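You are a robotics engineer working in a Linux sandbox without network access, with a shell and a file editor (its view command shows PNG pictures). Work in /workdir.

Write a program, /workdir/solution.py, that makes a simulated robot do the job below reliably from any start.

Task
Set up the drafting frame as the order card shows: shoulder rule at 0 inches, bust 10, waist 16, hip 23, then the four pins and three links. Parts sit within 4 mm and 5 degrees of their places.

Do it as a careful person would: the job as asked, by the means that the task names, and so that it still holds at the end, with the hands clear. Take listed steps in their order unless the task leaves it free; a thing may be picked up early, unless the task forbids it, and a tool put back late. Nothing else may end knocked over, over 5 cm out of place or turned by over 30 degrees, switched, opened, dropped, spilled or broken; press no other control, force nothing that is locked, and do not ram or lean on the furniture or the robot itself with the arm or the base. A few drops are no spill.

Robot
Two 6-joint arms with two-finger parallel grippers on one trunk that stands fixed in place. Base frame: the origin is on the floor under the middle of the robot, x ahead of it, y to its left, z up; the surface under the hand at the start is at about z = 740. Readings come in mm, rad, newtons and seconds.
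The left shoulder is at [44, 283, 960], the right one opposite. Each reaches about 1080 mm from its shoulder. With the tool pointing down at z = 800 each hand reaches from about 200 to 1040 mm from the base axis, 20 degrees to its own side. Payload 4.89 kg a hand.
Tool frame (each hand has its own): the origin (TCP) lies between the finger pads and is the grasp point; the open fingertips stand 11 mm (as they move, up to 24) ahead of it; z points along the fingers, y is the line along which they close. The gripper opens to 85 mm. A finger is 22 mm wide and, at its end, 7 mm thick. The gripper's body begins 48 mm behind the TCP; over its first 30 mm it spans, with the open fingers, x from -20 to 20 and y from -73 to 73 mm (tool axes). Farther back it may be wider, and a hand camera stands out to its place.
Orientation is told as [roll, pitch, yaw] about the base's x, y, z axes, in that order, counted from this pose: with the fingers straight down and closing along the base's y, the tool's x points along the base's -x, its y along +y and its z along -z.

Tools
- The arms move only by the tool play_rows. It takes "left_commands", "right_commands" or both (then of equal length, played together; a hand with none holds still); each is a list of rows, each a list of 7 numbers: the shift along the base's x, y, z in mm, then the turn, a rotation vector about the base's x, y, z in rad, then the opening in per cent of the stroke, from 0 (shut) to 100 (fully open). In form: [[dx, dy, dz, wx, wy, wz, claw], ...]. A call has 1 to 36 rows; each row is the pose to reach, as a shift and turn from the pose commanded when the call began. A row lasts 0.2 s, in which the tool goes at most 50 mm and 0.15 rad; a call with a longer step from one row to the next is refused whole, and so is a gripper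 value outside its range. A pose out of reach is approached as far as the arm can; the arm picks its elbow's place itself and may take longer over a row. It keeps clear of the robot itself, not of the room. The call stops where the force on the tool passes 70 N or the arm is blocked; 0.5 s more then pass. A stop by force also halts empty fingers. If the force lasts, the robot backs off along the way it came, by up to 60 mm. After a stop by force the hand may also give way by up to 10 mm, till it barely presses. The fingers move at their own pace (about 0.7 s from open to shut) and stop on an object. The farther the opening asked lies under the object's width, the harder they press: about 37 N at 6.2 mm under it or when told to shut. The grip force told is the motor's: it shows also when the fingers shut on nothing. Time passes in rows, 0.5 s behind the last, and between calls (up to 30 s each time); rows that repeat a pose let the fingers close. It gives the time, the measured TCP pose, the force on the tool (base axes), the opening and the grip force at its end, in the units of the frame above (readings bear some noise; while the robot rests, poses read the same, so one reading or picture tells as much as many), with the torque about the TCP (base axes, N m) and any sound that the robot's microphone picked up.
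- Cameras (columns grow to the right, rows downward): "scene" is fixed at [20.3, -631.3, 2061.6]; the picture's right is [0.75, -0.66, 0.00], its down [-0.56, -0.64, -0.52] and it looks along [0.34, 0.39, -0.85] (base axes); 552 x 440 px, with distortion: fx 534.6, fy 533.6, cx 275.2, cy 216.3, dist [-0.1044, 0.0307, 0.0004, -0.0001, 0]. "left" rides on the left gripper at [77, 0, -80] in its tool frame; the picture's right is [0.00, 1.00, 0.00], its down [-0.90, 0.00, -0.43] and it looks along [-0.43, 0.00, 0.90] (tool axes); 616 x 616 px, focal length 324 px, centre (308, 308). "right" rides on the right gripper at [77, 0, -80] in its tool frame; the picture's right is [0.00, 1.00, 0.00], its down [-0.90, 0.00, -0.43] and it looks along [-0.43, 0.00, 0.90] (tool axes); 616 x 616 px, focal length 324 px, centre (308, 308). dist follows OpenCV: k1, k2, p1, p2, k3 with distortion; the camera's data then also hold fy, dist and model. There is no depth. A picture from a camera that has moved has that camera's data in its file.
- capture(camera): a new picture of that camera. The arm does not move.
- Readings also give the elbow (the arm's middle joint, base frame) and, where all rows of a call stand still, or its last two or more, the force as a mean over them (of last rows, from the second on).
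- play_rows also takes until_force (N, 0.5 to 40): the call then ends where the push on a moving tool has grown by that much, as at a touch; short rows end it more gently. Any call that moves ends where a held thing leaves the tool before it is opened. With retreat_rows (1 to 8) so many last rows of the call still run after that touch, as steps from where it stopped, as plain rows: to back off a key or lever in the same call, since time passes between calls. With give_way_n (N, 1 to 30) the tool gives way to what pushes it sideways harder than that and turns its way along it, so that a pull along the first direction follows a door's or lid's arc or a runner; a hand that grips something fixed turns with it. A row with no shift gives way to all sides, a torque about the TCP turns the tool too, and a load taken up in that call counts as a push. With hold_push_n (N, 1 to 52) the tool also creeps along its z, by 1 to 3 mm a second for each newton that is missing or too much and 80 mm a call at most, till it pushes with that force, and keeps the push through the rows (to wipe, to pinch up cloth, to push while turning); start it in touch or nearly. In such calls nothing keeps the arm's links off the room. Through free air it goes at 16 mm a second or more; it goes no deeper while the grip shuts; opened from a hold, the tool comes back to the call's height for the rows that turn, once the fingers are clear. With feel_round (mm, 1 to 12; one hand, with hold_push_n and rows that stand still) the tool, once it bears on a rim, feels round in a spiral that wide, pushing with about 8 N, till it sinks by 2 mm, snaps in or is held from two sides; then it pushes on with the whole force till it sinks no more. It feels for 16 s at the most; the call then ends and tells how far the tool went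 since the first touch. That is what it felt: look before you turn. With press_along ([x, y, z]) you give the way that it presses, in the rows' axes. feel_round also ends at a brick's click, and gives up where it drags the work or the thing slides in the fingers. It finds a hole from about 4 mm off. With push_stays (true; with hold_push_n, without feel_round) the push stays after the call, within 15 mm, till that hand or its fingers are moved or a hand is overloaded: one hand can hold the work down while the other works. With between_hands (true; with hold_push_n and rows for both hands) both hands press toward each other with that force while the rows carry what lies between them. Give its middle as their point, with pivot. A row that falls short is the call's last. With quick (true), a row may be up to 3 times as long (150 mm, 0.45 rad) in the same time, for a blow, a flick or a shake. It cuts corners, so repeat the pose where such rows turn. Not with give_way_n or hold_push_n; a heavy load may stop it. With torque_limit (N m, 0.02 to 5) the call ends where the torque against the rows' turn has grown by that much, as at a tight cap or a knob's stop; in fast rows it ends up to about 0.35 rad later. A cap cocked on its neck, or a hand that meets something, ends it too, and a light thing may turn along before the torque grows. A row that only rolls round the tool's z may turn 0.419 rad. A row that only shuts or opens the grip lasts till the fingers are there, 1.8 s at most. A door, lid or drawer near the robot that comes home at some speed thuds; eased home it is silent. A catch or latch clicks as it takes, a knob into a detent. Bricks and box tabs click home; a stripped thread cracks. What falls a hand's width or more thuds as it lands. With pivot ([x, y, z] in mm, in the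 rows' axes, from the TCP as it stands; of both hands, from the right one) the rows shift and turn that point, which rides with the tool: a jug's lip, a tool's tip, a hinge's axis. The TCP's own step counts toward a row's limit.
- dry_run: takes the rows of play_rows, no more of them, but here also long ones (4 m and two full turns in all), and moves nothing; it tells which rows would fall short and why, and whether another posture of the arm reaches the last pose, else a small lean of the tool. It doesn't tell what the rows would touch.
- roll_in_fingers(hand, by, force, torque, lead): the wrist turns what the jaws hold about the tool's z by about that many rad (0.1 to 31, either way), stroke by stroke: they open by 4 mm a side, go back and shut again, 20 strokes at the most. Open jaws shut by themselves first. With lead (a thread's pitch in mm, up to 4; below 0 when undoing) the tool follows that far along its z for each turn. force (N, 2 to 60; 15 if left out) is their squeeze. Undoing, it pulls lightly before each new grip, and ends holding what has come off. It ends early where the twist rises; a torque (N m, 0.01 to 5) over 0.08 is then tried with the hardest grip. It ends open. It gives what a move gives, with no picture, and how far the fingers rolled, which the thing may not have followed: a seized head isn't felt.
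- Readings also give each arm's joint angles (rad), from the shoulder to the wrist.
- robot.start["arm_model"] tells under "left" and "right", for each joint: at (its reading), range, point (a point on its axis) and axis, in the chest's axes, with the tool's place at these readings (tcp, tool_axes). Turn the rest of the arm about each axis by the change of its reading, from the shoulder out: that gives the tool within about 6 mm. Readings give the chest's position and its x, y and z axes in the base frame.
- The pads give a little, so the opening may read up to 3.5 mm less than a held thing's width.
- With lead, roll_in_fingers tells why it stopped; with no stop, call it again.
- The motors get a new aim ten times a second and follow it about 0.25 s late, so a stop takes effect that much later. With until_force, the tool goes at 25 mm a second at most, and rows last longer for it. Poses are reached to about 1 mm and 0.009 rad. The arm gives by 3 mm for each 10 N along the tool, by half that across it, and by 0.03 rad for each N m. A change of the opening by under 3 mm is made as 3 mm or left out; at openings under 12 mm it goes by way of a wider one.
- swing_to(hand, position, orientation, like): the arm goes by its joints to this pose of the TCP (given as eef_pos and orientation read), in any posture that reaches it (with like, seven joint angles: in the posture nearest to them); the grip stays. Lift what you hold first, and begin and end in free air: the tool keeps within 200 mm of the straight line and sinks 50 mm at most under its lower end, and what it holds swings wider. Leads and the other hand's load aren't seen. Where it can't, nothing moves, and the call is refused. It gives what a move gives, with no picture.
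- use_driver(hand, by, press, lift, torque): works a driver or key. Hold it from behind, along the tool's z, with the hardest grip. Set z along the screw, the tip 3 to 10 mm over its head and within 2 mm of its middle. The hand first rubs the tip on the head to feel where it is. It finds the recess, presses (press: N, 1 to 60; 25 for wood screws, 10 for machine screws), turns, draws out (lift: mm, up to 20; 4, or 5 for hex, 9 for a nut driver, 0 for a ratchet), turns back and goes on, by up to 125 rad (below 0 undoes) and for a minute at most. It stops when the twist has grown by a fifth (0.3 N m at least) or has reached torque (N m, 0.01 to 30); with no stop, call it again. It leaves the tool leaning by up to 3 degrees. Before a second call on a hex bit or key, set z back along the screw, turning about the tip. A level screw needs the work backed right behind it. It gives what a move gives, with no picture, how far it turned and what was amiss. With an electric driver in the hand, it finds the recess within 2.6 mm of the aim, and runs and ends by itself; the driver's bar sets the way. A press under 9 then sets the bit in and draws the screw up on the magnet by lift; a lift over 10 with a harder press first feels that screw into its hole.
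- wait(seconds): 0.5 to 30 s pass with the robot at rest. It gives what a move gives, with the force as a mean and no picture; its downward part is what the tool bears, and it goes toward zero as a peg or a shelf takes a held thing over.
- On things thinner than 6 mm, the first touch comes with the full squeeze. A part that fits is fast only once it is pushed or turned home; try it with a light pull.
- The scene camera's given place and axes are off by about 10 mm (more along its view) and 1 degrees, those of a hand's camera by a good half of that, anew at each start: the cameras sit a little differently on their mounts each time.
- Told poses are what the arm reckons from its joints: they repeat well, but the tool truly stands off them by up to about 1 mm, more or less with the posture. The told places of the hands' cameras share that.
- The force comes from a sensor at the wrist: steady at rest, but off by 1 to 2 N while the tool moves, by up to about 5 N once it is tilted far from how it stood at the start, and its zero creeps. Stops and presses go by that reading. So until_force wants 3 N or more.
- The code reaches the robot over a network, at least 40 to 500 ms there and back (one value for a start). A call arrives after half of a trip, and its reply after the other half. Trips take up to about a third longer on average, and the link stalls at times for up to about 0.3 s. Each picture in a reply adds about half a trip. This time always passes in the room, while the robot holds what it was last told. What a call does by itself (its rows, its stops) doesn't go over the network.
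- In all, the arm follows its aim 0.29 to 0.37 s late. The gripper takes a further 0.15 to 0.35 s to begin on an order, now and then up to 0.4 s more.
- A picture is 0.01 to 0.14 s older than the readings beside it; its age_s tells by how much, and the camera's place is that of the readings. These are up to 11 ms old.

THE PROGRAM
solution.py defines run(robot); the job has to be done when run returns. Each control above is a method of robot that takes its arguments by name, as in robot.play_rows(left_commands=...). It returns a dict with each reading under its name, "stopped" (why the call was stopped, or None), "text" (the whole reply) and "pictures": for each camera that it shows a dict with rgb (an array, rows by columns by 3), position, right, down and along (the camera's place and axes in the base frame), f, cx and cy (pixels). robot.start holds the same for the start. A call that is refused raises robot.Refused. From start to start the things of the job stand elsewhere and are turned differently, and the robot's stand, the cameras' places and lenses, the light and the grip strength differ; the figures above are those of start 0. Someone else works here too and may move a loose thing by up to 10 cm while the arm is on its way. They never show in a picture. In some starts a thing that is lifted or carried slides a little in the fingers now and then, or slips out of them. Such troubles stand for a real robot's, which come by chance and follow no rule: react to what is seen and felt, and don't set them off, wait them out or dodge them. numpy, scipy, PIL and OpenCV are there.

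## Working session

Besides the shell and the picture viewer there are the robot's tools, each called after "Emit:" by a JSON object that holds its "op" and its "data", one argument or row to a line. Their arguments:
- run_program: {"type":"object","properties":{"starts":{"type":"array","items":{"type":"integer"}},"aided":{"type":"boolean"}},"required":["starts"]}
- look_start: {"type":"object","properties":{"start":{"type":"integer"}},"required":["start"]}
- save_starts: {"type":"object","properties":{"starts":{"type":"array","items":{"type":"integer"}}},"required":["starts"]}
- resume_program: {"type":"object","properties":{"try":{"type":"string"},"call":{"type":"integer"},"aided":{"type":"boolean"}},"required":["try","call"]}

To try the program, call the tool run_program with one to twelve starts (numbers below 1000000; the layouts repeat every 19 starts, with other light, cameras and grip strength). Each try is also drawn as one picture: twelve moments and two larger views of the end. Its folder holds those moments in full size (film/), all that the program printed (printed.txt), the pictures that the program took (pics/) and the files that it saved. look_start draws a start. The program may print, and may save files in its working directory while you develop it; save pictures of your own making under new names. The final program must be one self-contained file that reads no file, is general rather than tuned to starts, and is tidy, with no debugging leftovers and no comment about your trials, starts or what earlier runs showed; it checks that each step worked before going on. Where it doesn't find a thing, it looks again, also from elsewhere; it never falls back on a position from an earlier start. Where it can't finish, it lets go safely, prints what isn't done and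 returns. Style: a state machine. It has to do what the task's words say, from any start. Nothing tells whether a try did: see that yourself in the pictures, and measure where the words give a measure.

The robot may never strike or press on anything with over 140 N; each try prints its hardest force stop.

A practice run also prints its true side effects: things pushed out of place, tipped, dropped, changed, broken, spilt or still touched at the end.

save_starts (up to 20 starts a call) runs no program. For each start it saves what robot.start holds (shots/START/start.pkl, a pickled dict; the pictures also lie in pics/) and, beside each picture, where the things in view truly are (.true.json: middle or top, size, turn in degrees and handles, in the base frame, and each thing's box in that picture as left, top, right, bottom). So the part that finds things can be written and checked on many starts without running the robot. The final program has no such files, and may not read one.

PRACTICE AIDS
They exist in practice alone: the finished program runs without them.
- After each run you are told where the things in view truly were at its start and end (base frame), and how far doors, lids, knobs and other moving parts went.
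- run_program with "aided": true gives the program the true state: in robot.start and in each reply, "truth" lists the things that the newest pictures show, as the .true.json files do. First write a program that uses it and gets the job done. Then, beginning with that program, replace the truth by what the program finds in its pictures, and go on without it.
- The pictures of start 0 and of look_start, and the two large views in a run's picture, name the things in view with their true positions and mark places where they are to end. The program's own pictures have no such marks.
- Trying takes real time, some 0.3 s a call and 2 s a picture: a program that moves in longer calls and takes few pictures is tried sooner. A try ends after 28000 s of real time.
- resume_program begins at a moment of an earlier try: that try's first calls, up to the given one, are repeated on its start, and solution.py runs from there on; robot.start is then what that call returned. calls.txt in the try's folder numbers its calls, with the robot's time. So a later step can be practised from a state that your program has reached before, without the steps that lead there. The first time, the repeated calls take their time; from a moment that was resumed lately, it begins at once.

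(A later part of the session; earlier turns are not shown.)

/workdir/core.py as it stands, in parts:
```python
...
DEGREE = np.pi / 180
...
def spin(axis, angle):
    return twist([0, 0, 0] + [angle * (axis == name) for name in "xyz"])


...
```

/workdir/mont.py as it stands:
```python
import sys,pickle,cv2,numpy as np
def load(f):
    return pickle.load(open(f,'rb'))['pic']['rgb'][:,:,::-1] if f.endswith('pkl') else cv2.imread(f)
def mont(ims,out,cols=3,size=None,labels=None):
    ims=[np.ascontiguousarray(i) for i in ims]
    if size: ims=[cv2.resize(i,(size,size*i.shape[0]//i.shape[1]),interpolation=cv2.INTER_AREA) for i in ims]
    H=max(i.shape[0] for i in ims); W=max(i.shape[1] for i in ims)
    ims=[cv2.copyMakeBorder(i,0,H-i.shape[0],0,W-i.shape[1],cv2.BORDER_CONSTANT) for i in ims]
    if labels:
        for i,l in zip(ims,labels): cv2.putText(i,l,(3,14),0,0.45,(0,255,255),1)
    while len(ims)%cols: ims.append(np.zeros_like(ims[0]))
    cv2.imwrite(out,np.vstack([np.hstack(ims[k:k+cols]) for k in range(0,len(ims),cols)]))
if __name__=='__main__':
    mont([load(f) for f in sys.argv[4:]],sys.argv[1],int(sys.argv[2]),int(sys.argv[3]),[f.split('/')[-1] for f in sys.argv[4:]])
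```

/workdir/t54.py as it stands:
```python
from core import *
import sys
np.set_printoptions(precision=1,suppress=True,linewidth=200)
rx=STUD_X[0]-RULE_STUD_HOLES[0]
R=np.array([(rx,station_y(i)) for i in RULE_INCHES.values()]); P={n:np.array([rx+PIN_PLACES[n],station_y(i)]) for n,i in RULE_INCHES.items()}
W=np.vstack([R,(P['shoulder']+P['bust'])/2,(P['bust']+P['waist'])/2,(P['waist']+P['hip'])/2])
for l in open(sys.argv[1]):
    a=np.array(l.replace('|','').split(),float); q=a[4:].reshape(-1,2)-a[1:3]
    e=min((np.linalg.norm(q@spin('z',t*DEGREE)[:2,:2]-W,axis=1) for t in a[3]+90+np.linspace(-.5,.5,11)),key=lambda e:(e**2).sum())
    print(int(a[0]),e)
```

View /workdir/tmp/m.png

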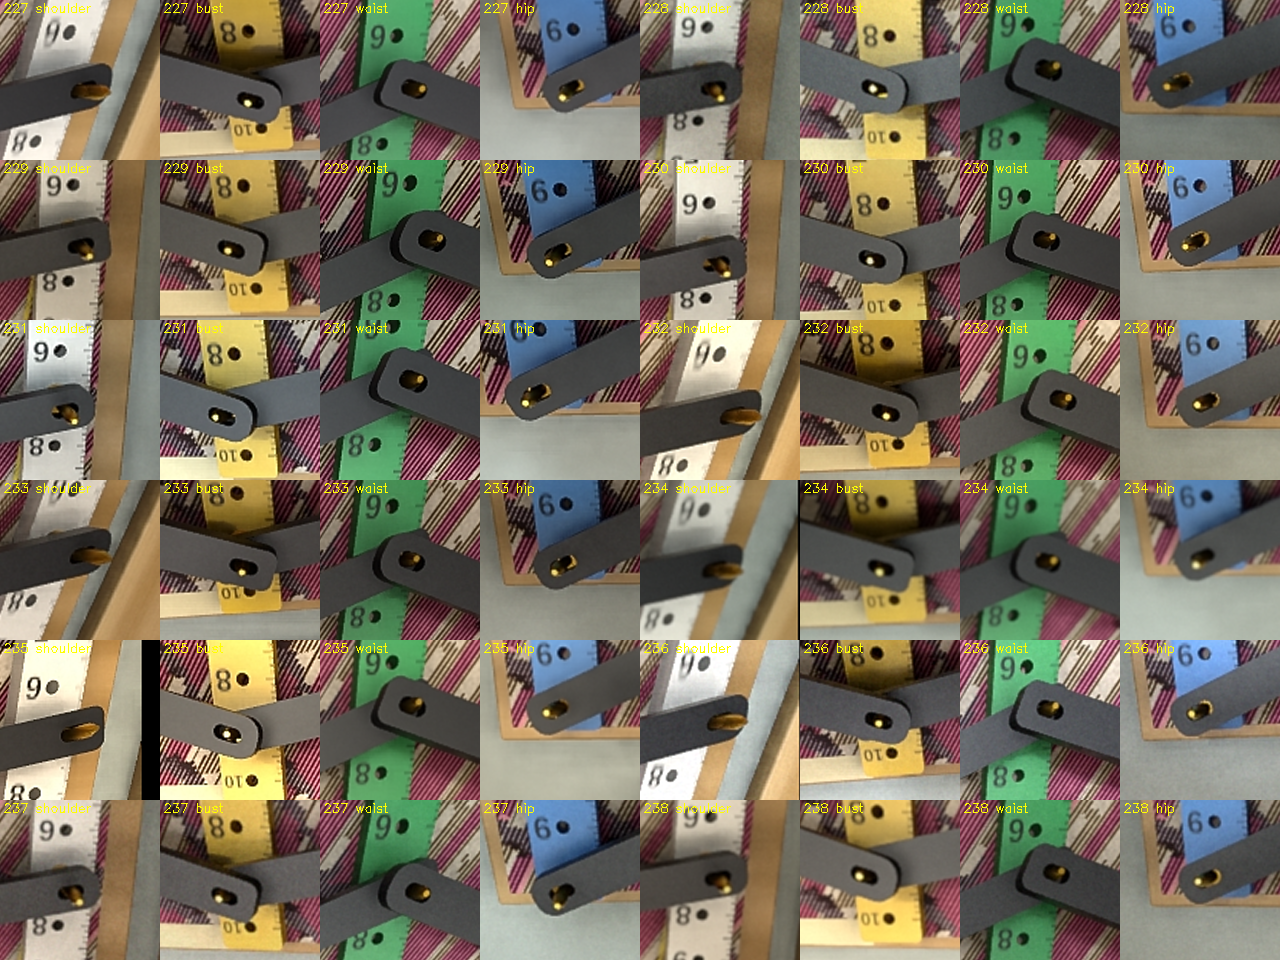

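Emit:
{"op": "run_program", "data": {
  "starts": [239,240,241,242,243,244,245,246,247,248,249,250]
}}

```text
start 239: the program ran to its end; ended at 765 s after 349 calls; force stops 0; side effects: none; picture: runs/030_start239/film.png
truly, at the start (base frame, mm): drafting board middle [810.0, -104.0, 754.0], turned -89.0 degrees; white shoulder rule middle [834.0, 349.0, 757.0], turned -90.0 degrees; width pin middle [680.0, -621.0, 768.0], turned 90.0 degrees; yellow bust rule middle [833.0, 473.0, 757.0], turned -90.0 degrees; width pin middle [721.0, -702.0, 748.0], turned 3.0 degrees; green waist rule middle [834.0, 287.0, 757.0], turned -90.0 degrees; width pin middle [768.0, -660.0, 761.0], turned -98.0 degrees; blue hip rule middle [833.0, 411.0, 757.0], turned -90.0 degrees; width pin middle [860.0, -621.0, 768.0], turned 90.0 degrees; long link middle [800.0, -475.0, 760.0], turned 0.0 degrees; short link middle [800.0, -525.0, 760.0], turned 0.0 degrees; medium link middle [800.0, -575.0, 760.0], turned 0.0 degrees; link board middle [800.0, -553.0, 748.0], turned -90.0 degrees; rule board middle [833.0, 380.0, 746.0], turned -90.0 degrees
truly, at the end (base frame, mm): drafting board middle [810.0, -104.0, 754.0], turned -89.0 degrees; white shoulder rule middle [814.0, 188.0, 759.0], turned -89.0 degrees; width pin middle [943.0, -64.0, 776.0], turned 134.0 degrees; yellow bust rule middle [817.0, -66.0, 759.0], turned -89.0 degrees; width pin middle [973.0, -394.0, 776.0], turned 61.0 degrees; green waist rule middle [819.0, -218.0, 759.0], turned -89.0 degrees; blue hip rule middle [822.0, -396.0, 759.0], turned -89.0 degrees; width pin middle [889.0, 189.0, 776.0], turned 166.0 degrees; long link middle [916.0, 62.0, 778.0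], turned 102.0 degrees; short link middle [919.0, -140.0, 787.0], turned -108.0 degrees; medium link middle [934.0, -306.0, 778.0], turned -66.0 degrees
hip pin: it is no longer where it was
The drafting frame is set up.

start 240: the program ran to its end; ended at 834 s after 399 calls; force stops 0; side effects: none; picture: runs/030_start240/film.png
truly, at the start (base frame, mm): drafting board middle [717.0, 49.0, 754.0], turned -90.0 degrees; white shoulder rule middle [706.0, 489.0, 757.0], turned -89.0 degrees; width pin middle [582.0, -544.0, 748.0], turned -3.0 degrees; yellow bust rule middle [690.0, 609.0, 757.0], turned 96.0 degrees; width pin middle [660.0, -478.0, 768.0], turned 89.0 degrees; green waist rule middle [707.0, 427.0, 757.0], turned -89.0 degrees; width pin middle [708.0, -547.0, 748.0], turned -2.0 degrees; blue hip rule middle [705.0, 551.0, 757.0], turned -89.0 degrees; width pin middle [780.0, -481.0, 768.0], turned 89.0 degrees; long link middle [723.0, -333.0, 760.0], turned -1.0 degrees; short link middle [722.0, -383.0, 760.0], turned -1.0 degrees; medium link middle [721.0, -433.0, 760.0], turned -1.0 degrees; link board middle [721.0, -411.0, 748.0], turned -91.0 degrees
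truly, at the end (base frame, mm): drafting board middle [717.0, 49.0, 754.0], turned -90.0 degrees; white shoulder rule middle [726.0, 341.0, 759.0], turned -90.0 degrees; yellow bust rule middle [725.0, 87.0, 759.0], turned -90.0 degrees; green waist rule middle [724.0, -66.0, 759.0], turned -90.0 degrees; width pin middle [851.0, 86.0, 776.0], turned -163.0 degrees; blue hip rule middle [724.0, -243.0, 759.0], turned -90.0 degrees; width pin middle [801.0, 341.0, 776.0], turned 149.0 degrees; long link middle [826.0, 213.0, 778.0], turned 101.0 degrees; short link middle [825.0, 10.0, 787.0], turned 71.0 degrees; medium link middle [837.0, -155.0, 778.0], turned -67.0 degrees; rule board middle [706.0, 520.0, 746.0], turned -89.0 degrees
bust pin: stopped in row 18 (right hand): the held thing left the tool; the commanded pose is now the measured one
The drafting frame is set up.

start 241: the program ran to its end; ended at 520 s after 316 calls; force stops 0; side effects: none; picture: runs/030_start241/film.png
truly, at the start (base frame, mm): drafting board middle [755.0, -93.0, 754.0], turned -91.0 degrees; white shoulder rule middle [768.0, 352.0, 757.0], turned -90.0 degrees; width pin middle [646.0, -632.0, 768.0], turned 94.0 degrees; yellow bust rule middle [737.0, 505.0, 755.0], turned -83.0 degrees; width pin middle [706.0, -627.0, 768.0], turned 94.0 degrees; green waist rule middle [768.0, 290.0, 757.0], turned -90.0 degrees; width pin middle [758.0, -708.0, 748.0], turned -171.0 degrees; blue hip rule middle [768.0, 414.0, 757.0], turned -90.0 degrees; width pin middle [825.0, -619.0, 768.0], turned 94.0 degrees; long link middle [788.0, -482.0, 760.0], turned -174.0 degrees; short link middle [759.0, -527.0, 760.0], turned 4.0 degrees; medium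 link middle [762.0, -577.0, 760.0], turned 4.0 degrees; rule board middle [768.0, 383.0, 746.0], turned -90.0 degrees; link board middle [761.0, -555.0, 748.0], turned -86.0 degrees
truly, at the end (base frame, mm): drafting board middle [755.0, -93.0, 754.0], turned -91.0 degrees; white shoulder rule middle [769.0, 199.0, 759.0], turned -91.0 degrees; width pin middle [889.0, -58.0, 776.0], turned 132.0 degrees; yellow bust rule middle [763.0, -56.0, 759.0], turned -91.0 degrees; width pin middle [844.0, 197.0, 776.0], turned 162.0 degrees; green waist rule middle [760.0, -208.0, 759.0], turned -91.0 degrees; blue hip rule middle [756.0, -385.0, 759.0], turned -91.0 degrees; long link middle [866.0, 69.0, 778.0], turned -80.0 degrees; short link middle [861.0, -134.0, 787.0], turned 70.0 degrees; medium link middle [870.0, -298.0, 778.0], turned -68.0 degrees
The drafting frame is set up.

start 242: the program ran to its end; ended at 880 s after 446 calls; force stops 0; side effects: none; picture: runs/030_start242/film.png
truly, at the start (base frame, mm): drafting board middle [678.0, 63.0, 754.0], turned -90.0 degrees; white shoulder rule middle [668.0, 502.0, 757.0], turned -90.0 degrees; width pin middle [501.0, -533.0, 748.0], turned -4.0 degrees; yellow bust rule middle [668.0, 626.0, 757.0], turned -90.0 degrees; width pin middle [553.0, -535.0, 748.0], turned 5.0 degrees; green waist rule middle [668.0, 440.0, 757.0], turned -90.0 degrees; width pin middle [640.0, -463.0, 768.0], turned 89.0 degrees; blue hip rule middle [668.0, 564.0, 757.0], turned -90.0 degrees; width pin middle [785.0, -511.0, 761.0], turned 21.0 degrees; long link middle [642.0, -317.0, 760.0], turned -1.0 degrees; short link middle [641.0, -367.0, 760.0], turned -1.0 degrees;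 medium link middle [641.0, -417.0, 760.0], turned -1.0 degrees; link board middle [641.0, -395.0, 748.0], turned -91.0 degrees; rule board middle [668.0, 533.0, 746.0], turned -90.0 degrees
truly, at the end (base frame, mm): drafting board middle [678.0, 63.0, 754.0], turned -90.0 degrees; white shoulder rule middle [683.0, 354.0, 759.0], turned -90.0 degrees; yellow bust rule middle [685.0, 102.0, 759.0], turned -89.0 degrees; green waist rule middle [686.0, -51.0, 759.0], turned -89.0 degrees; width pin middle [811.0, 103.0, 776.0], turned -96.0 degrees; blue hip rule middle [688.0, -229.0, 759.0], turned -89.0 degrees; width pin middle [758.0, 354.0, 776.0], turned 156.0 degrees; long link middle [785.0, 229.0, 778.0], turned -78.0 degrees; short link middle [786.0, 27.0, 787.0], turned 72.0 degrees; medium link middle [800.0, -139.0, 778.0], turned -66.0 degrees; rule board middle [668.0, 533.0, 746.0], turned -90.0 degrees; link board middle [641.0, -395.0, 748.0], turned -91.0 degrees
bust pin: stopped in row 17 (right hand): the held thing left the tool; the commanded pose is now the measured one
long link: stopped in row 4 (left hand): the held thing left the tool; the commanded pose is now the measured one
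short link: stopped in row 9 (right hand): the held thing left the tool; the commanded pose is now the measured one
short link: stopped in row 5 (right hand): the held thing left the tool; the commanded pose is now the measured one
The drafting frame is set up.

start 243: the program ran to its end; ended at 852 s after 409 calls; force stops 0; side effects: none; picture: runs/030_start243/film.png
truly, at the start (base frame, mm): drafting board middle [717.0, 58.0, 754.0], turned -91.0 degrees; white shoulder rule middle [718.0, 502.0, 757.0], turned -90.0 degrees; width pin middle [531.0, -448.0, 761.0], turned -19.0 degrees; yellow bust rule middle [718.0, 626.0, 757.0], turned -90.0 degrees; width pin middle [584.0, -511.0, 761.0], turned -56.0 degrees; green waist rule middle [718.0, 440.0, 757.0], turned -90.0 degrees; width pin middle [700.0, -471.0, 768.0], turned 90.0 degrees; blue hip rule middle [718.0, 564.0, 757.0], turned -90.0 degrees; width pin middle [760.0, -471.0, 768.0], turned 90.0 degrees; long link middle [700.0, -325.0, 760.0], turned 0.0 degrees; short link middle [700.0, -375.0, 760.0], turned 0.0 degrees; medium link middle [700.0, -425.0, 760.0], turned 0.0 degrees; link board middle [700.0, -403.0, 748.0], turned -90.0 degrees
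truly, at the end (base frame, mm): drafting board middle [717.0, 58.0, 754.0], turned -91.0 degrees; white shoulder rule middle [729.0, 350.0, 759.0], turned -91.0 degrees; yellow bust rule middle [725.0, 96.0, 759.0], turned -91.0 degrees; width pin middle [804.0, 349.0, 776.0], turned 79.0 degrees; green waist rule middle [722.0, -55.0, 759.0], turned -91.0 degrees; width pin middle [850.0, 93.0, 776.0], turned 134.0 degrees; blue hip rule middle [720.0, -234.0, 759.0], turned -91.0 degrees; long link middle [827.0, 221.0, 778.0], turned 100.0 degrees; short link middle [824.0, 19.0, 787.0], turned 70.0 degrees; medium link middle [833.0, -146.0, 778.0], turned -68.0 degrees; rule board middle [718.0, 533.0, 746.0], turned -90.0 degrees
shoulder pin: stopped in row 14 (right hand): the held thing left the tool; the commanded pose is now the measured one
bust pin: it sits too much askew in the fingers
The drafting frame is set up.

start 244: the program ran to its end; ended at 572 s after 319 calls; force stops 0; side effects: none; picture: runs/030_start244/film.png
truly, at the start (base frame, mm): drafting board middle [766.0, 50.0, 754.0], turned -92.0 degrees; white shoulder rule middle [755.0, 493.0, 757.0], turned -91.0 degrees; width pin middle [640.0, -470.0, 768.0], turned 91.0 degrees; yellow bust rule middle [756.0, 617.0, 757.0], turned -91.0 degrees; width pin middle [679.0, -508.0, 761.0], turned -1.0 degrees; green waist rule middle [754.0, 431.0, 757.0], turned -91.0 degrees; width pin middle [760.0, -469.0, 768.0], turned 91.0 degrees; blue hip rule middle [756.0, 555.0, 757.0], turned -91.0 degrees; long link middle [759.0, -323.0, 760.0], turned 1.0 degrees; short link middle [759.0, -373.0, 760.0], turned 1.0 degrees; medium link middle [760.0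, -423.0, 760.0], turned 1.0 degrees; link board middle [760.0, -401.0, 748.0], turned -89.0 degrees
truly, at the end (base frame, mm): drafting board middle [767.0, 50.0, 754.0], turned -92.0 degrees; white shoulder rule middle [783.0, 342.0, 759.0], turned -92.0 degrees; width pin middle [901.0, 84.0, 776.0], turned 132.0 degrees; yellow bust rule middle [776.0, 88.0, 759.0], turned -92.0 degrees; green waist rule middle [770.0, -64.0, 759.0], turned -92.0 degrees; width pin middle [858.0, 340.0, 776.0], turned 148.0 degrees; blue hip rule middle [765.0, -242.0, 759.0], turned -91.0 degrees; width pin middle [917.0, -246.0, 776.0], turned -103.0 degrees; long link middle [880.0, 212.0, 778.0], turned 100.0 degrees; short link middle [874.0, 9.0, 787.0], turned -110.0 degrees; medium link middle [882.0, -156.0, 778.0], turned -68.0 degrees
The drafting frame is set up.

start 245: the program ran to its end; ended at 511 s after 302 calls; force stops 0; side effects: none; picture: runs/030_start245/film.png
truly, at the start (base frame, mm): drafting board middle [761.0, -85.0, 754.0], turned -90.0 degrees; white shoulder rule middle [768.0, 352.0, 757.0], turned -90.0 degrees; width pin middle [690.0, -657.0, 761.0], turned 53.0 degrees; yellow bust rule middle [768.0, 476.0, 757.0], turned -90.0 degrees; width pin middle [690.0, -614.0, 768.0], turned 94.0 degrees; green waist rule middle [768.0, 290.0, 757.0], turned -90.0 degrees; width pin middle [750.0, -610.0, 768.0], turned 94.0 degrees; blue hip rule middle [768.0, 414.0, 757.0], turned -90.0 degrees; width pin middle [779.0, -704.0, 748.0], turned -180.0 degrees; long link middle [740.0, -464.0, 760.0], turned 4.0 degrees; short link middle [743.0, -514.0, 760.0], turned 4.0 degrees; medium link middle [747.0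, -564.0, 760.0], turned 4.0 degrees
truly, at the end (base frame, mm): drafting board middle [761.0, -85.0, 754.0], turned -90.0 degrees; white shoulder rule middle [768.0, 208.0, 759.0], turned -90.0 degrees; yellow bust rule middle [769.0, -46.0, 759.0], turned -90.0 degrees; width pin middle [894.0, -46.0, 776.0], turned 135.0 degrees; green waist rule middle [769.0, -200.0, 759.0], turned -90.0 degrees; width pin middle [843.0, 208.0, 776.0], turned 166.0 degrees; blue hip rule middle [769.0, -377.0, 759.0], turned -90.0 degrees; long link middle [869.0, 81.0, 778.0], turned 101.0 degrees; short link middle [869.0, -123.0, 787.0], turned 72.0 degrees; medium link middle [882.0, -289.0, 778.0], turned -67.0 degrees
The drafting frame is set up.

start 246: the program ran to its end; ended at 502 s after 296 calls; force stops 0; side effects: none; picture: runs/030_start246/film.png
truly, at the start (base frame, mm): drafting board middle [718.0, -97.0, 754.0], turned -89.0 degrees; white shoulder rule middle [725.0, 347.0, 757.0], turned -90.0 degrees; width pin middle [532.0, -656.0, 761.0], turned -115.0 degrees; yellow bust rule middle [711.0, 505.0, 755.0], turned -107.0 degrees; width pin middle [624.0, -660.0, 761.0], turned -6.0 degrees; green waist rule middle [725.0, 285.0, 757.0], turned -90.0 degrees; width pin middle [751.0, -716.0, 761.0], turned -47.0 degrees; blue hip rule middle [725.0, 409.0, 757.0], turned -90.0 degrees; width pin middle [823.0, -702.0, 748.0], turned -177.0 degrees; long link middle [706.0, -470.0, 760.0], turned 1.0 degrees; short link middle [707.0, -520.0, 760.0], turned 1.0 degrees; medium link middle [708.0, -570.0, 760.0], turned 1.0 degrees; link board middle [708.0, -548.0, 748.0], turned -89.0 degrees; rule board middle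 [725.0, 378.0, 746.0], turned -90.0 degrees
truly, at the end (base frame, mm): drafting board middle [718.0, -97.0, 754.0], turned -89.0 degrees; white shoulder rule middle [721.0, 195.0, 759.0], turned -89.0 degrees; yellow bust rule middle [724.0, -59.0, 759.0], turned -89.0 degrees; green waist rule middle [727.0, -211.0, 759.0], turned -89.0 degrees; blue hip rule middle [730.0, -388.0, 759.0], turned -89.0 degrees; long link middle [822.0, 70.0, 778.0], turned 102.0 degrees; short link middle [826.0, -134.0, 787.0], turned 72.0 degrees; medium link middle [841.0, -298.0, 778.0], turned -66.0 degrees; link board middle [708.0, -548.0, 748.0], turned -89.0 degrees
The drafting frame is set up.

start 247: the program ran to its end; ended at 575 s after 278 calls; force stops 0; side effects: none; picture: runs/030_start247/film.png
truly, at the start (base frame, mm): drafting board middle [609.0, 44.0, 754.0], turned -91.0 degrees; white shoulder rule middle [613.0, 498.0, 757.0], turned -83.0 degrees; width pin middle [435.0, -492.0, 761.0], turned -38.0 degrees; yellow bust rule middle [599.0, 622.0, 757.0], turned -83.0 degrees; width pin middle [520.0, -547.0, 748.0], turned -179.0 degrees; green waist rule middle [620.0, 437.0, 757.0], turned -83.0 degrees; width pin middle [574.0, -510.0, 761.0], turned 103.0 degrees; blue hip rule middle [606.0, 560.0, 757.0], turned -83.0 degrees; width pin middle [660.0, -471.0, 768.0], turned 90.0 degrees; long link middle [600.0, -325.0, 760.0], turned 0.0 degrees; short link middle [600.0, -375.0, 760.0], turned 0.0 degrees; medium link middle [600.0, -425.0, 760.0], turned 0.0 degrees; link board middle [600.0, -403.0, 748.0], turned -90.0 degrees; rule board middle [609.0, 529.0, 746.0], turned -83.0 degrees; order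 card middle [912.0, 65.0, 873.0], turned -90.0 degrees
truly, at the end (base frame, mm): drafting board middle [609.0, 44.0, 754.0], turned -91.0 degrees; white shoulder rule middle [622.0, 335.0, 759.0], turned -91.0 degrees; width pin middle [743.0, 79.0, 776.0], turned -9.0 degrees; yellow bust rule middle [617.0, 81.0, 759.0], turned -91.0 degrees; green waist rule middle [614.0, -71.0, 759.0], turned -91.0 degrees; width pin middle [697.0, 334.0, 776.0], turned 55.0 degrees; blue hip rule middle [611.0, -249.0, 759.0], turned -91.0 degrees; long link middle [720.0, 206.0, 778.0], turned 100.0 degrees; short link middle [716.0, 3.0, 787.0], turned 70.0 degrees; medium link middle [725.0, -162.0, 778.0], turned -68.0 degrees; rule board middle [609.0, 529.0, 746.0], turned -83.0 degrees; link board middle [600.0, -403.0, 748.0], turned -90.0 degrees
The drafting frame is set up.

start 248: the program ran to its end; ended at 555 s after 292 calls; force stops 0; side effects: none; picture: runs/030_start248/film.png
truly, at the start (base frame, mm): drafting board middle [671.0, 61.0, 754.0], turned -89.0 degrees; white shoulder rule middle [668.0, 502.0, 757.0], turned -90.0 degrees; width pin middle [528.0, -457.0, 768.0], turned 91.0 degrees; yellow bust rule middle [661.0, 661.0, 755.0], turned 74.0 degrees; width pin middle [624.0, -539.0, 748.0], turned 7.0 degrees; green waist rule middle [668.0, 440.0, 757.0], turned -90.0 degrees; width pin middle [802.0, -574.0, 761.0], turned 76.0 degrees; blue hip rule middle [668.0, 564.0, 757.0], turned -90.0 degrees; width pin middle [708.0, -454.0, 768.0], turned 91.0 degrees; long link middle [646.0, -309.0, 760.0], turned 1.0 degrees; short link middle [659.0, -370.0, 760.0], turned 180.0 degrees; medium link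 middle [648.0, -409.0, 760.0], turned 1.0 degrees; link board middle [647.0, -387.0, 748.0], turned -89.0 degrees
truly, at the end (base frame, mm): drafting board middle [671.0, 61.0, 754.0], turned -89.0 degrees; white shoulder rule middle [674.0, 354.0, 759.0], turned -89.0 degrees; width pin middle [749.0, 355.0, 776.0], turned -179.0 degrees; yellow bust rule middle [678.0, 100.0, 759.0], turned -89.0 degrees; green waist rule middle [681.0, -53.0, 759.0], turned -89.0 degrees; blue hip rule middle [683.0, -230.0, 759.0], turned -89.0 degrees; width pin middle [804.0, 103.0, 776.0], turned 134.0 degrees; long link middle [777.0, 228.0, 778.0], turned -78.0 degrees; short link middle [780.0, 26.0, 787.0], turned -107.0 degrees; medium link middle [795.0, -139.0, 778.0], turned -66.0 degrees; rule board middle [668.0, 533.0, 746.0], turned -90.0 degrees; link board middle [647.0, -387.0, 748.0], turned -89.0 degrees
hip pin: it is no longer where it was
The drafting frame is set up.

start 249: the program ran to its end; ended at 662 s after 349 calls; force stops 0; side effects: none; picture: runs/030_start249/film.png
truly, at the start (base frame, mm): drafting board middle [611.0, 59.0, 754.0], turned -87.0 degrees; white shoulder rule middle [618.0, 502.0, 757.0], turned -90.0 degrees; width pin middle [410.0, -461.0, 748.0], turned -91.0 degrees; yellow bust rule middle [618.0, 626.0, 757.0], turned -90.0 degrees; width pin middle [554.0, -509.0, 761.0], turned -4.0 degrees; green waist rule middle [618.0, 440.0, 757.0], turned -90.0 degrees; width pin middle [624.0, -511.0, 761.0], turned -105.0 degrees; blue hip rule middle [618.0, 564.0, 757.0], turned -90.0 degrees; width pin middle [666.0, -464.0, 768.0], turned 91.0 degrees; long link middle [603.0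, -320.0, 760.0], turned 1.0 degrees; short link middle [604.0, -370.0, 760.0], turned 1.0 degrees; medium link middle [605.0, -420.0, 760.0], turned 1.0 degrees; link board middle [605.0, -398.0, 748.0], turned -89.0 degrees; rule board middle [618.0, 533.0, 746.0], turned -90.0 degrees
truly, at the end (base frame, mm): drafting board middle [611.0, 59.0, 754.0], turned -87.0 degrees; white shoulder rule middle [605.0, 351.0, 759.0], turned -88.0 degrees; width pin middle [783.0, -225.0, 776.0], turned -122.0 degrees; yellow bust rule middle [616.0, 97.0, 759.0], turned -87.0 degrees; width pin middle [698.0, -52.0, 776.0], turned 102.0 degrees; green waist rule middle [624.0, -55.0, 759.0], turned -88.0 degrees; width pin middle [742.0, 103.0, 776.0], turned 20.0 degrees; blue hip rule middle [632.0, -232.0, 759.0], turned -87.0 degrees; width pin middle [680.0, 354.0, 776.0], turned 151.0 degrees; long link middle [712.0, 228.0, 778.0], turned -76.0 degrees; short link middle [720.0, 25.0, 787.0], turned 74.0 degrees; medium link middle [740.0, -137.0, 778.0], turned -64.0 degrees; rule board middle [618.0, 533.0, 746.0], turned -90.0 degrees; link board middle [605.0, -398.0, 748.0], turned -89.0 degrees
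medium link: stopped in row 9 (right hand): the held thing left the tool; the commanded pose is now the measured one
The drafting frame is set up.

start 250: the program ran to its end; ended at 671 s after 387 calls; force stops 0; side effects: none; picture: runs/030_start250/film.png
truly, at the start (base frame, mm): drafting board middle [707.0, 0.0, 754.0], turned -89.0 degrees; white shoulder rule middle [724.0, 451.0, 757.0], turned -89.0 degrees; width pin middle [577.0, -591.0, 748.0], turned 1.0 degrees; yellow bust rule middle [698.0, 597.0, 757.0], turned 84.0 degrees; width pin middle [640.0, -521.0, 768.0], turned 90.0 degrees; green waist rule middle [725.0, 389.0, 757.0], turned -89.0 degrees; width pin middle [732.0, -591.0, 761.0], turned 12.0 degrees; blue hip rule middle [722.0, 513.0, 757.0], turned -89.0 degrees; width pin middle [814.0, -588.0, 748.0], turned -179.0 degrees; long link middle [700.0, -375.0, 760.0], turned 0.0 degrees; short link middle [700.0, -425.0, 760.0], turned 0.0 degrees; medium link middle [700.0, -475.0, 760.0], turned 0.0 degrees; link board middle [700.0, -453.0, 748.0], turned -90.0 degrees; rule board middle [723.0, 482.0, 746.0], turned -89.0 degrees
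truly, at the end (base frame, mm): drafting board middle [707.0, 0.0, 754.0], turned -89.0 degrees; white shoulder rule middle [710.0, 291.0, 759.0], turned -89.0 degrees; yellow bust rule middle [714.0, 37.0, 759.0], turned -89.0 degrees; width pin middle [785.0, 292.0, 776.0], turned 165.0 degrees; green waist rule middle [717.0, -115.0, 759.0], turned -89.0 degrees; width pin middle [840.0, 39.0, 776.0], turned 64.0 degrees; blue hip rule middle [720.0, -292.0, 759.0], turned -89.0 degrees; long link middle [813.0, 164.0, 778.0], turned 102.0 degrees; short link middle [816.0, -37.0, 787.0], turned 73.0 degrees; medium link middle [832.0, -201.0, 778.0], turned -66.0 degrees
long link: stopped in row 17 (right hand): the held thing left the tool; the commanded pose is now the measured one
The drafting frame is set up.
```

```bash
cd /workdir; cat > tmp/ends.txt <<'E'
239 810 -104 -89 | 814 188 817 -66 819 -218 822 -396 | 916 62 919 -140 934 -306
240 717 49 -90 | 726 341 725 87 724 -66 724 -243 | 826 213 825 10 837 -155
241 755 -93 -91 | 769 199 763 -56 760 -208 756 -385 | 866 69 861 -134 870 -298
242 678 63 -90 | 683 354 685 102 686 -51 688 -229 | 785 229 786 27 800 -139
243 717 58 -91 | 729 350 725 96 722 -55 720 -234 | 827 221 824 19 833 -146
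244 767 50 -92 | 783 342 776 88 770 -64 765 -242 | 880 212 874 9 882 -156
245 761 -85 -90 | 768 208 769 -46 769 -200 769 -377 | 869 81 869 -123 882 -289
246 718 -97 -89 | 721 195 724 -59 727 -211 730 -388 | 822 70 826 -134 841 -298
247 609 44 -91 | 622 335 617 81 614 -71 611 -249 | 720 206 716 3 725 -162
248 671 61 -89 | 674 354 678 100 681 -53 683 -230 | 777 228 780 26 795 -139
249 611 59 -87 | 605 351 616 97 624 -55 632 -232 | 712 228 720 25 740 -137
250 707 0 -89 | 710 291 714 37 717 -115 720 -292 | 813 164 816 -37 832 -201
E
python3 t54.py tmp/ends.txt; python3 lastpics.py 030
```

```text
239 [0.7 0.2 0.2 0.5 0.9 1.1 1. ]
240 [0.6 0.5 0.7 0.6 1.1 0.7 0.6]
241 [0.1 1.  0.6 0.3 0.7 0.8 1.1]
242 [1.2 0.8 0.5 0.1 0.8 1.2 0.2]
243 [0.1 0.  1.5 0.3 0.4 0.8 1.5]
244 [0.3 0.5 1.1 0.8 0.6 0.6 1. ]
245 [0.9 1.1 0.8 0.1 1.  0.3 1.1]
246 [0.3 0.8 0.3 0.9 1.  0.6 0.6]
247 [1.  1.  0.6 1.1 0.8 0.7 0.3]
248 [1.1 0.8 0.6 1.1 1.3 1.4 1.1]
249 [0.2 0.8 0.4 0.6 1.3 0.8 1.6]
250 [1.2 1.2 1.2 1.  2.9 1.  1.5]
```

View /workdir/tmp/m.png

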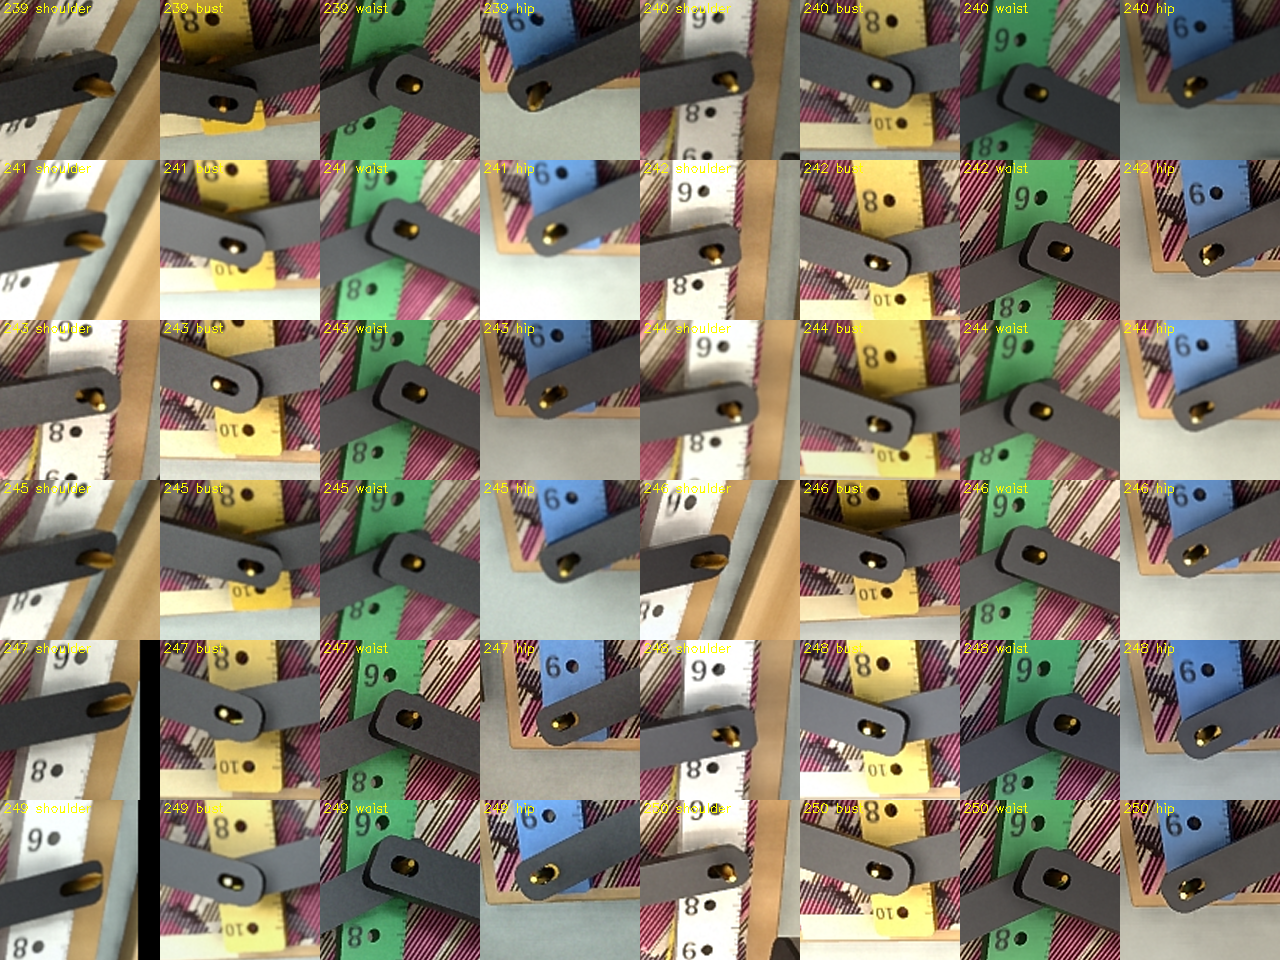

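```bash
cd /workdir; cat >> tmp/ends.txt <<'E'
227 718 -97 -89 | 721 194 724 -59 727 -210 730 -388 | 823 69 827 -133 841 -297
228 609 44 -91 | 622 335 617 82 613 -71 610 -248 | 721 206 716 3 725 -162
229 671 61 -89 | 674 354 678 100 681 -53 684 -231 | 777 229 781 25 796 -141
230 611 59 -87 | 605 351 616 97 623 -55 631 -233 | 711 228 720 26 740 -139
231 707 0 -89 | 709 292 714 38 717 -115 720 -292 | 811 166 815 -37 831 -201
232 672 -38 -89 | 677 253 679 0 681 -153 683 -330 | 779 128 781 -75 795 -240
233 713 -39 -90 | 718 252 720 -1 721 -154 723 -331 | 820 125 822 -76 835 -242
234 708 -107 -89 | 713 185 715 -68 717 -221 718 -399 | 814 58 816 -143 831 -308
235 652 53 -89 | 654 346 659 92 661 -61 664 -239 | 756 222 761 17 776 -148
236 663 -50 -87 | 657 241 669 -12 676 -164 684 -341 | 763 119 773 -83 794 -247
237 766 13 -90 | 775 304 774 50 773 -102 772 -279 | 875 175 874 -26 885 -191
238 670 17 -90 | 678 308 677 55 677 -97 677 -275 | 777 181 778 -21 790 -186
E
cat > t55.py <<'E'
exec(open('t54.py').read().split('for l in')[0])
D=[]
for l in open('tmp/ends.txt'):
    a=np.array(l.replace('|','').split(),float); q=a[4:].reshape(-1,2)-a[1:3]
    D.append(min((q@spin('z',t*DEGREE)[:2,:2]-W for t in a[3]+90+np.linspace(-.5,.5,11)),key=lambda e:(e**2).sum()))
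D=np.array(D); print(D.mean(0).T); print(D.std(0).T); print(D[:,4,1])
E
python3 t55.py
```

```text
[[ 0.1 -0.   0.   0.2  0.3  0.4  0.2]
 [-0.3 -0.1 -0.1  0.1 -0.6  0.1  0.2]]
[[0.5 0.4 0.5 0.5 0.7 0.5 0.6]
 [0.7 0.6 0.6 0.4 1.  0.6 0.7]]
[-0.6 -0.7 -0.6 -0.  -0.4  0.2  0.7  0.2 -0.8  0.  -0.9 -2.8 -0.8 -0.6  1.  -0.6 -0.9 -0.2 -1.9 -1.2  1.9 -1.  -2.3 -0.9]
```

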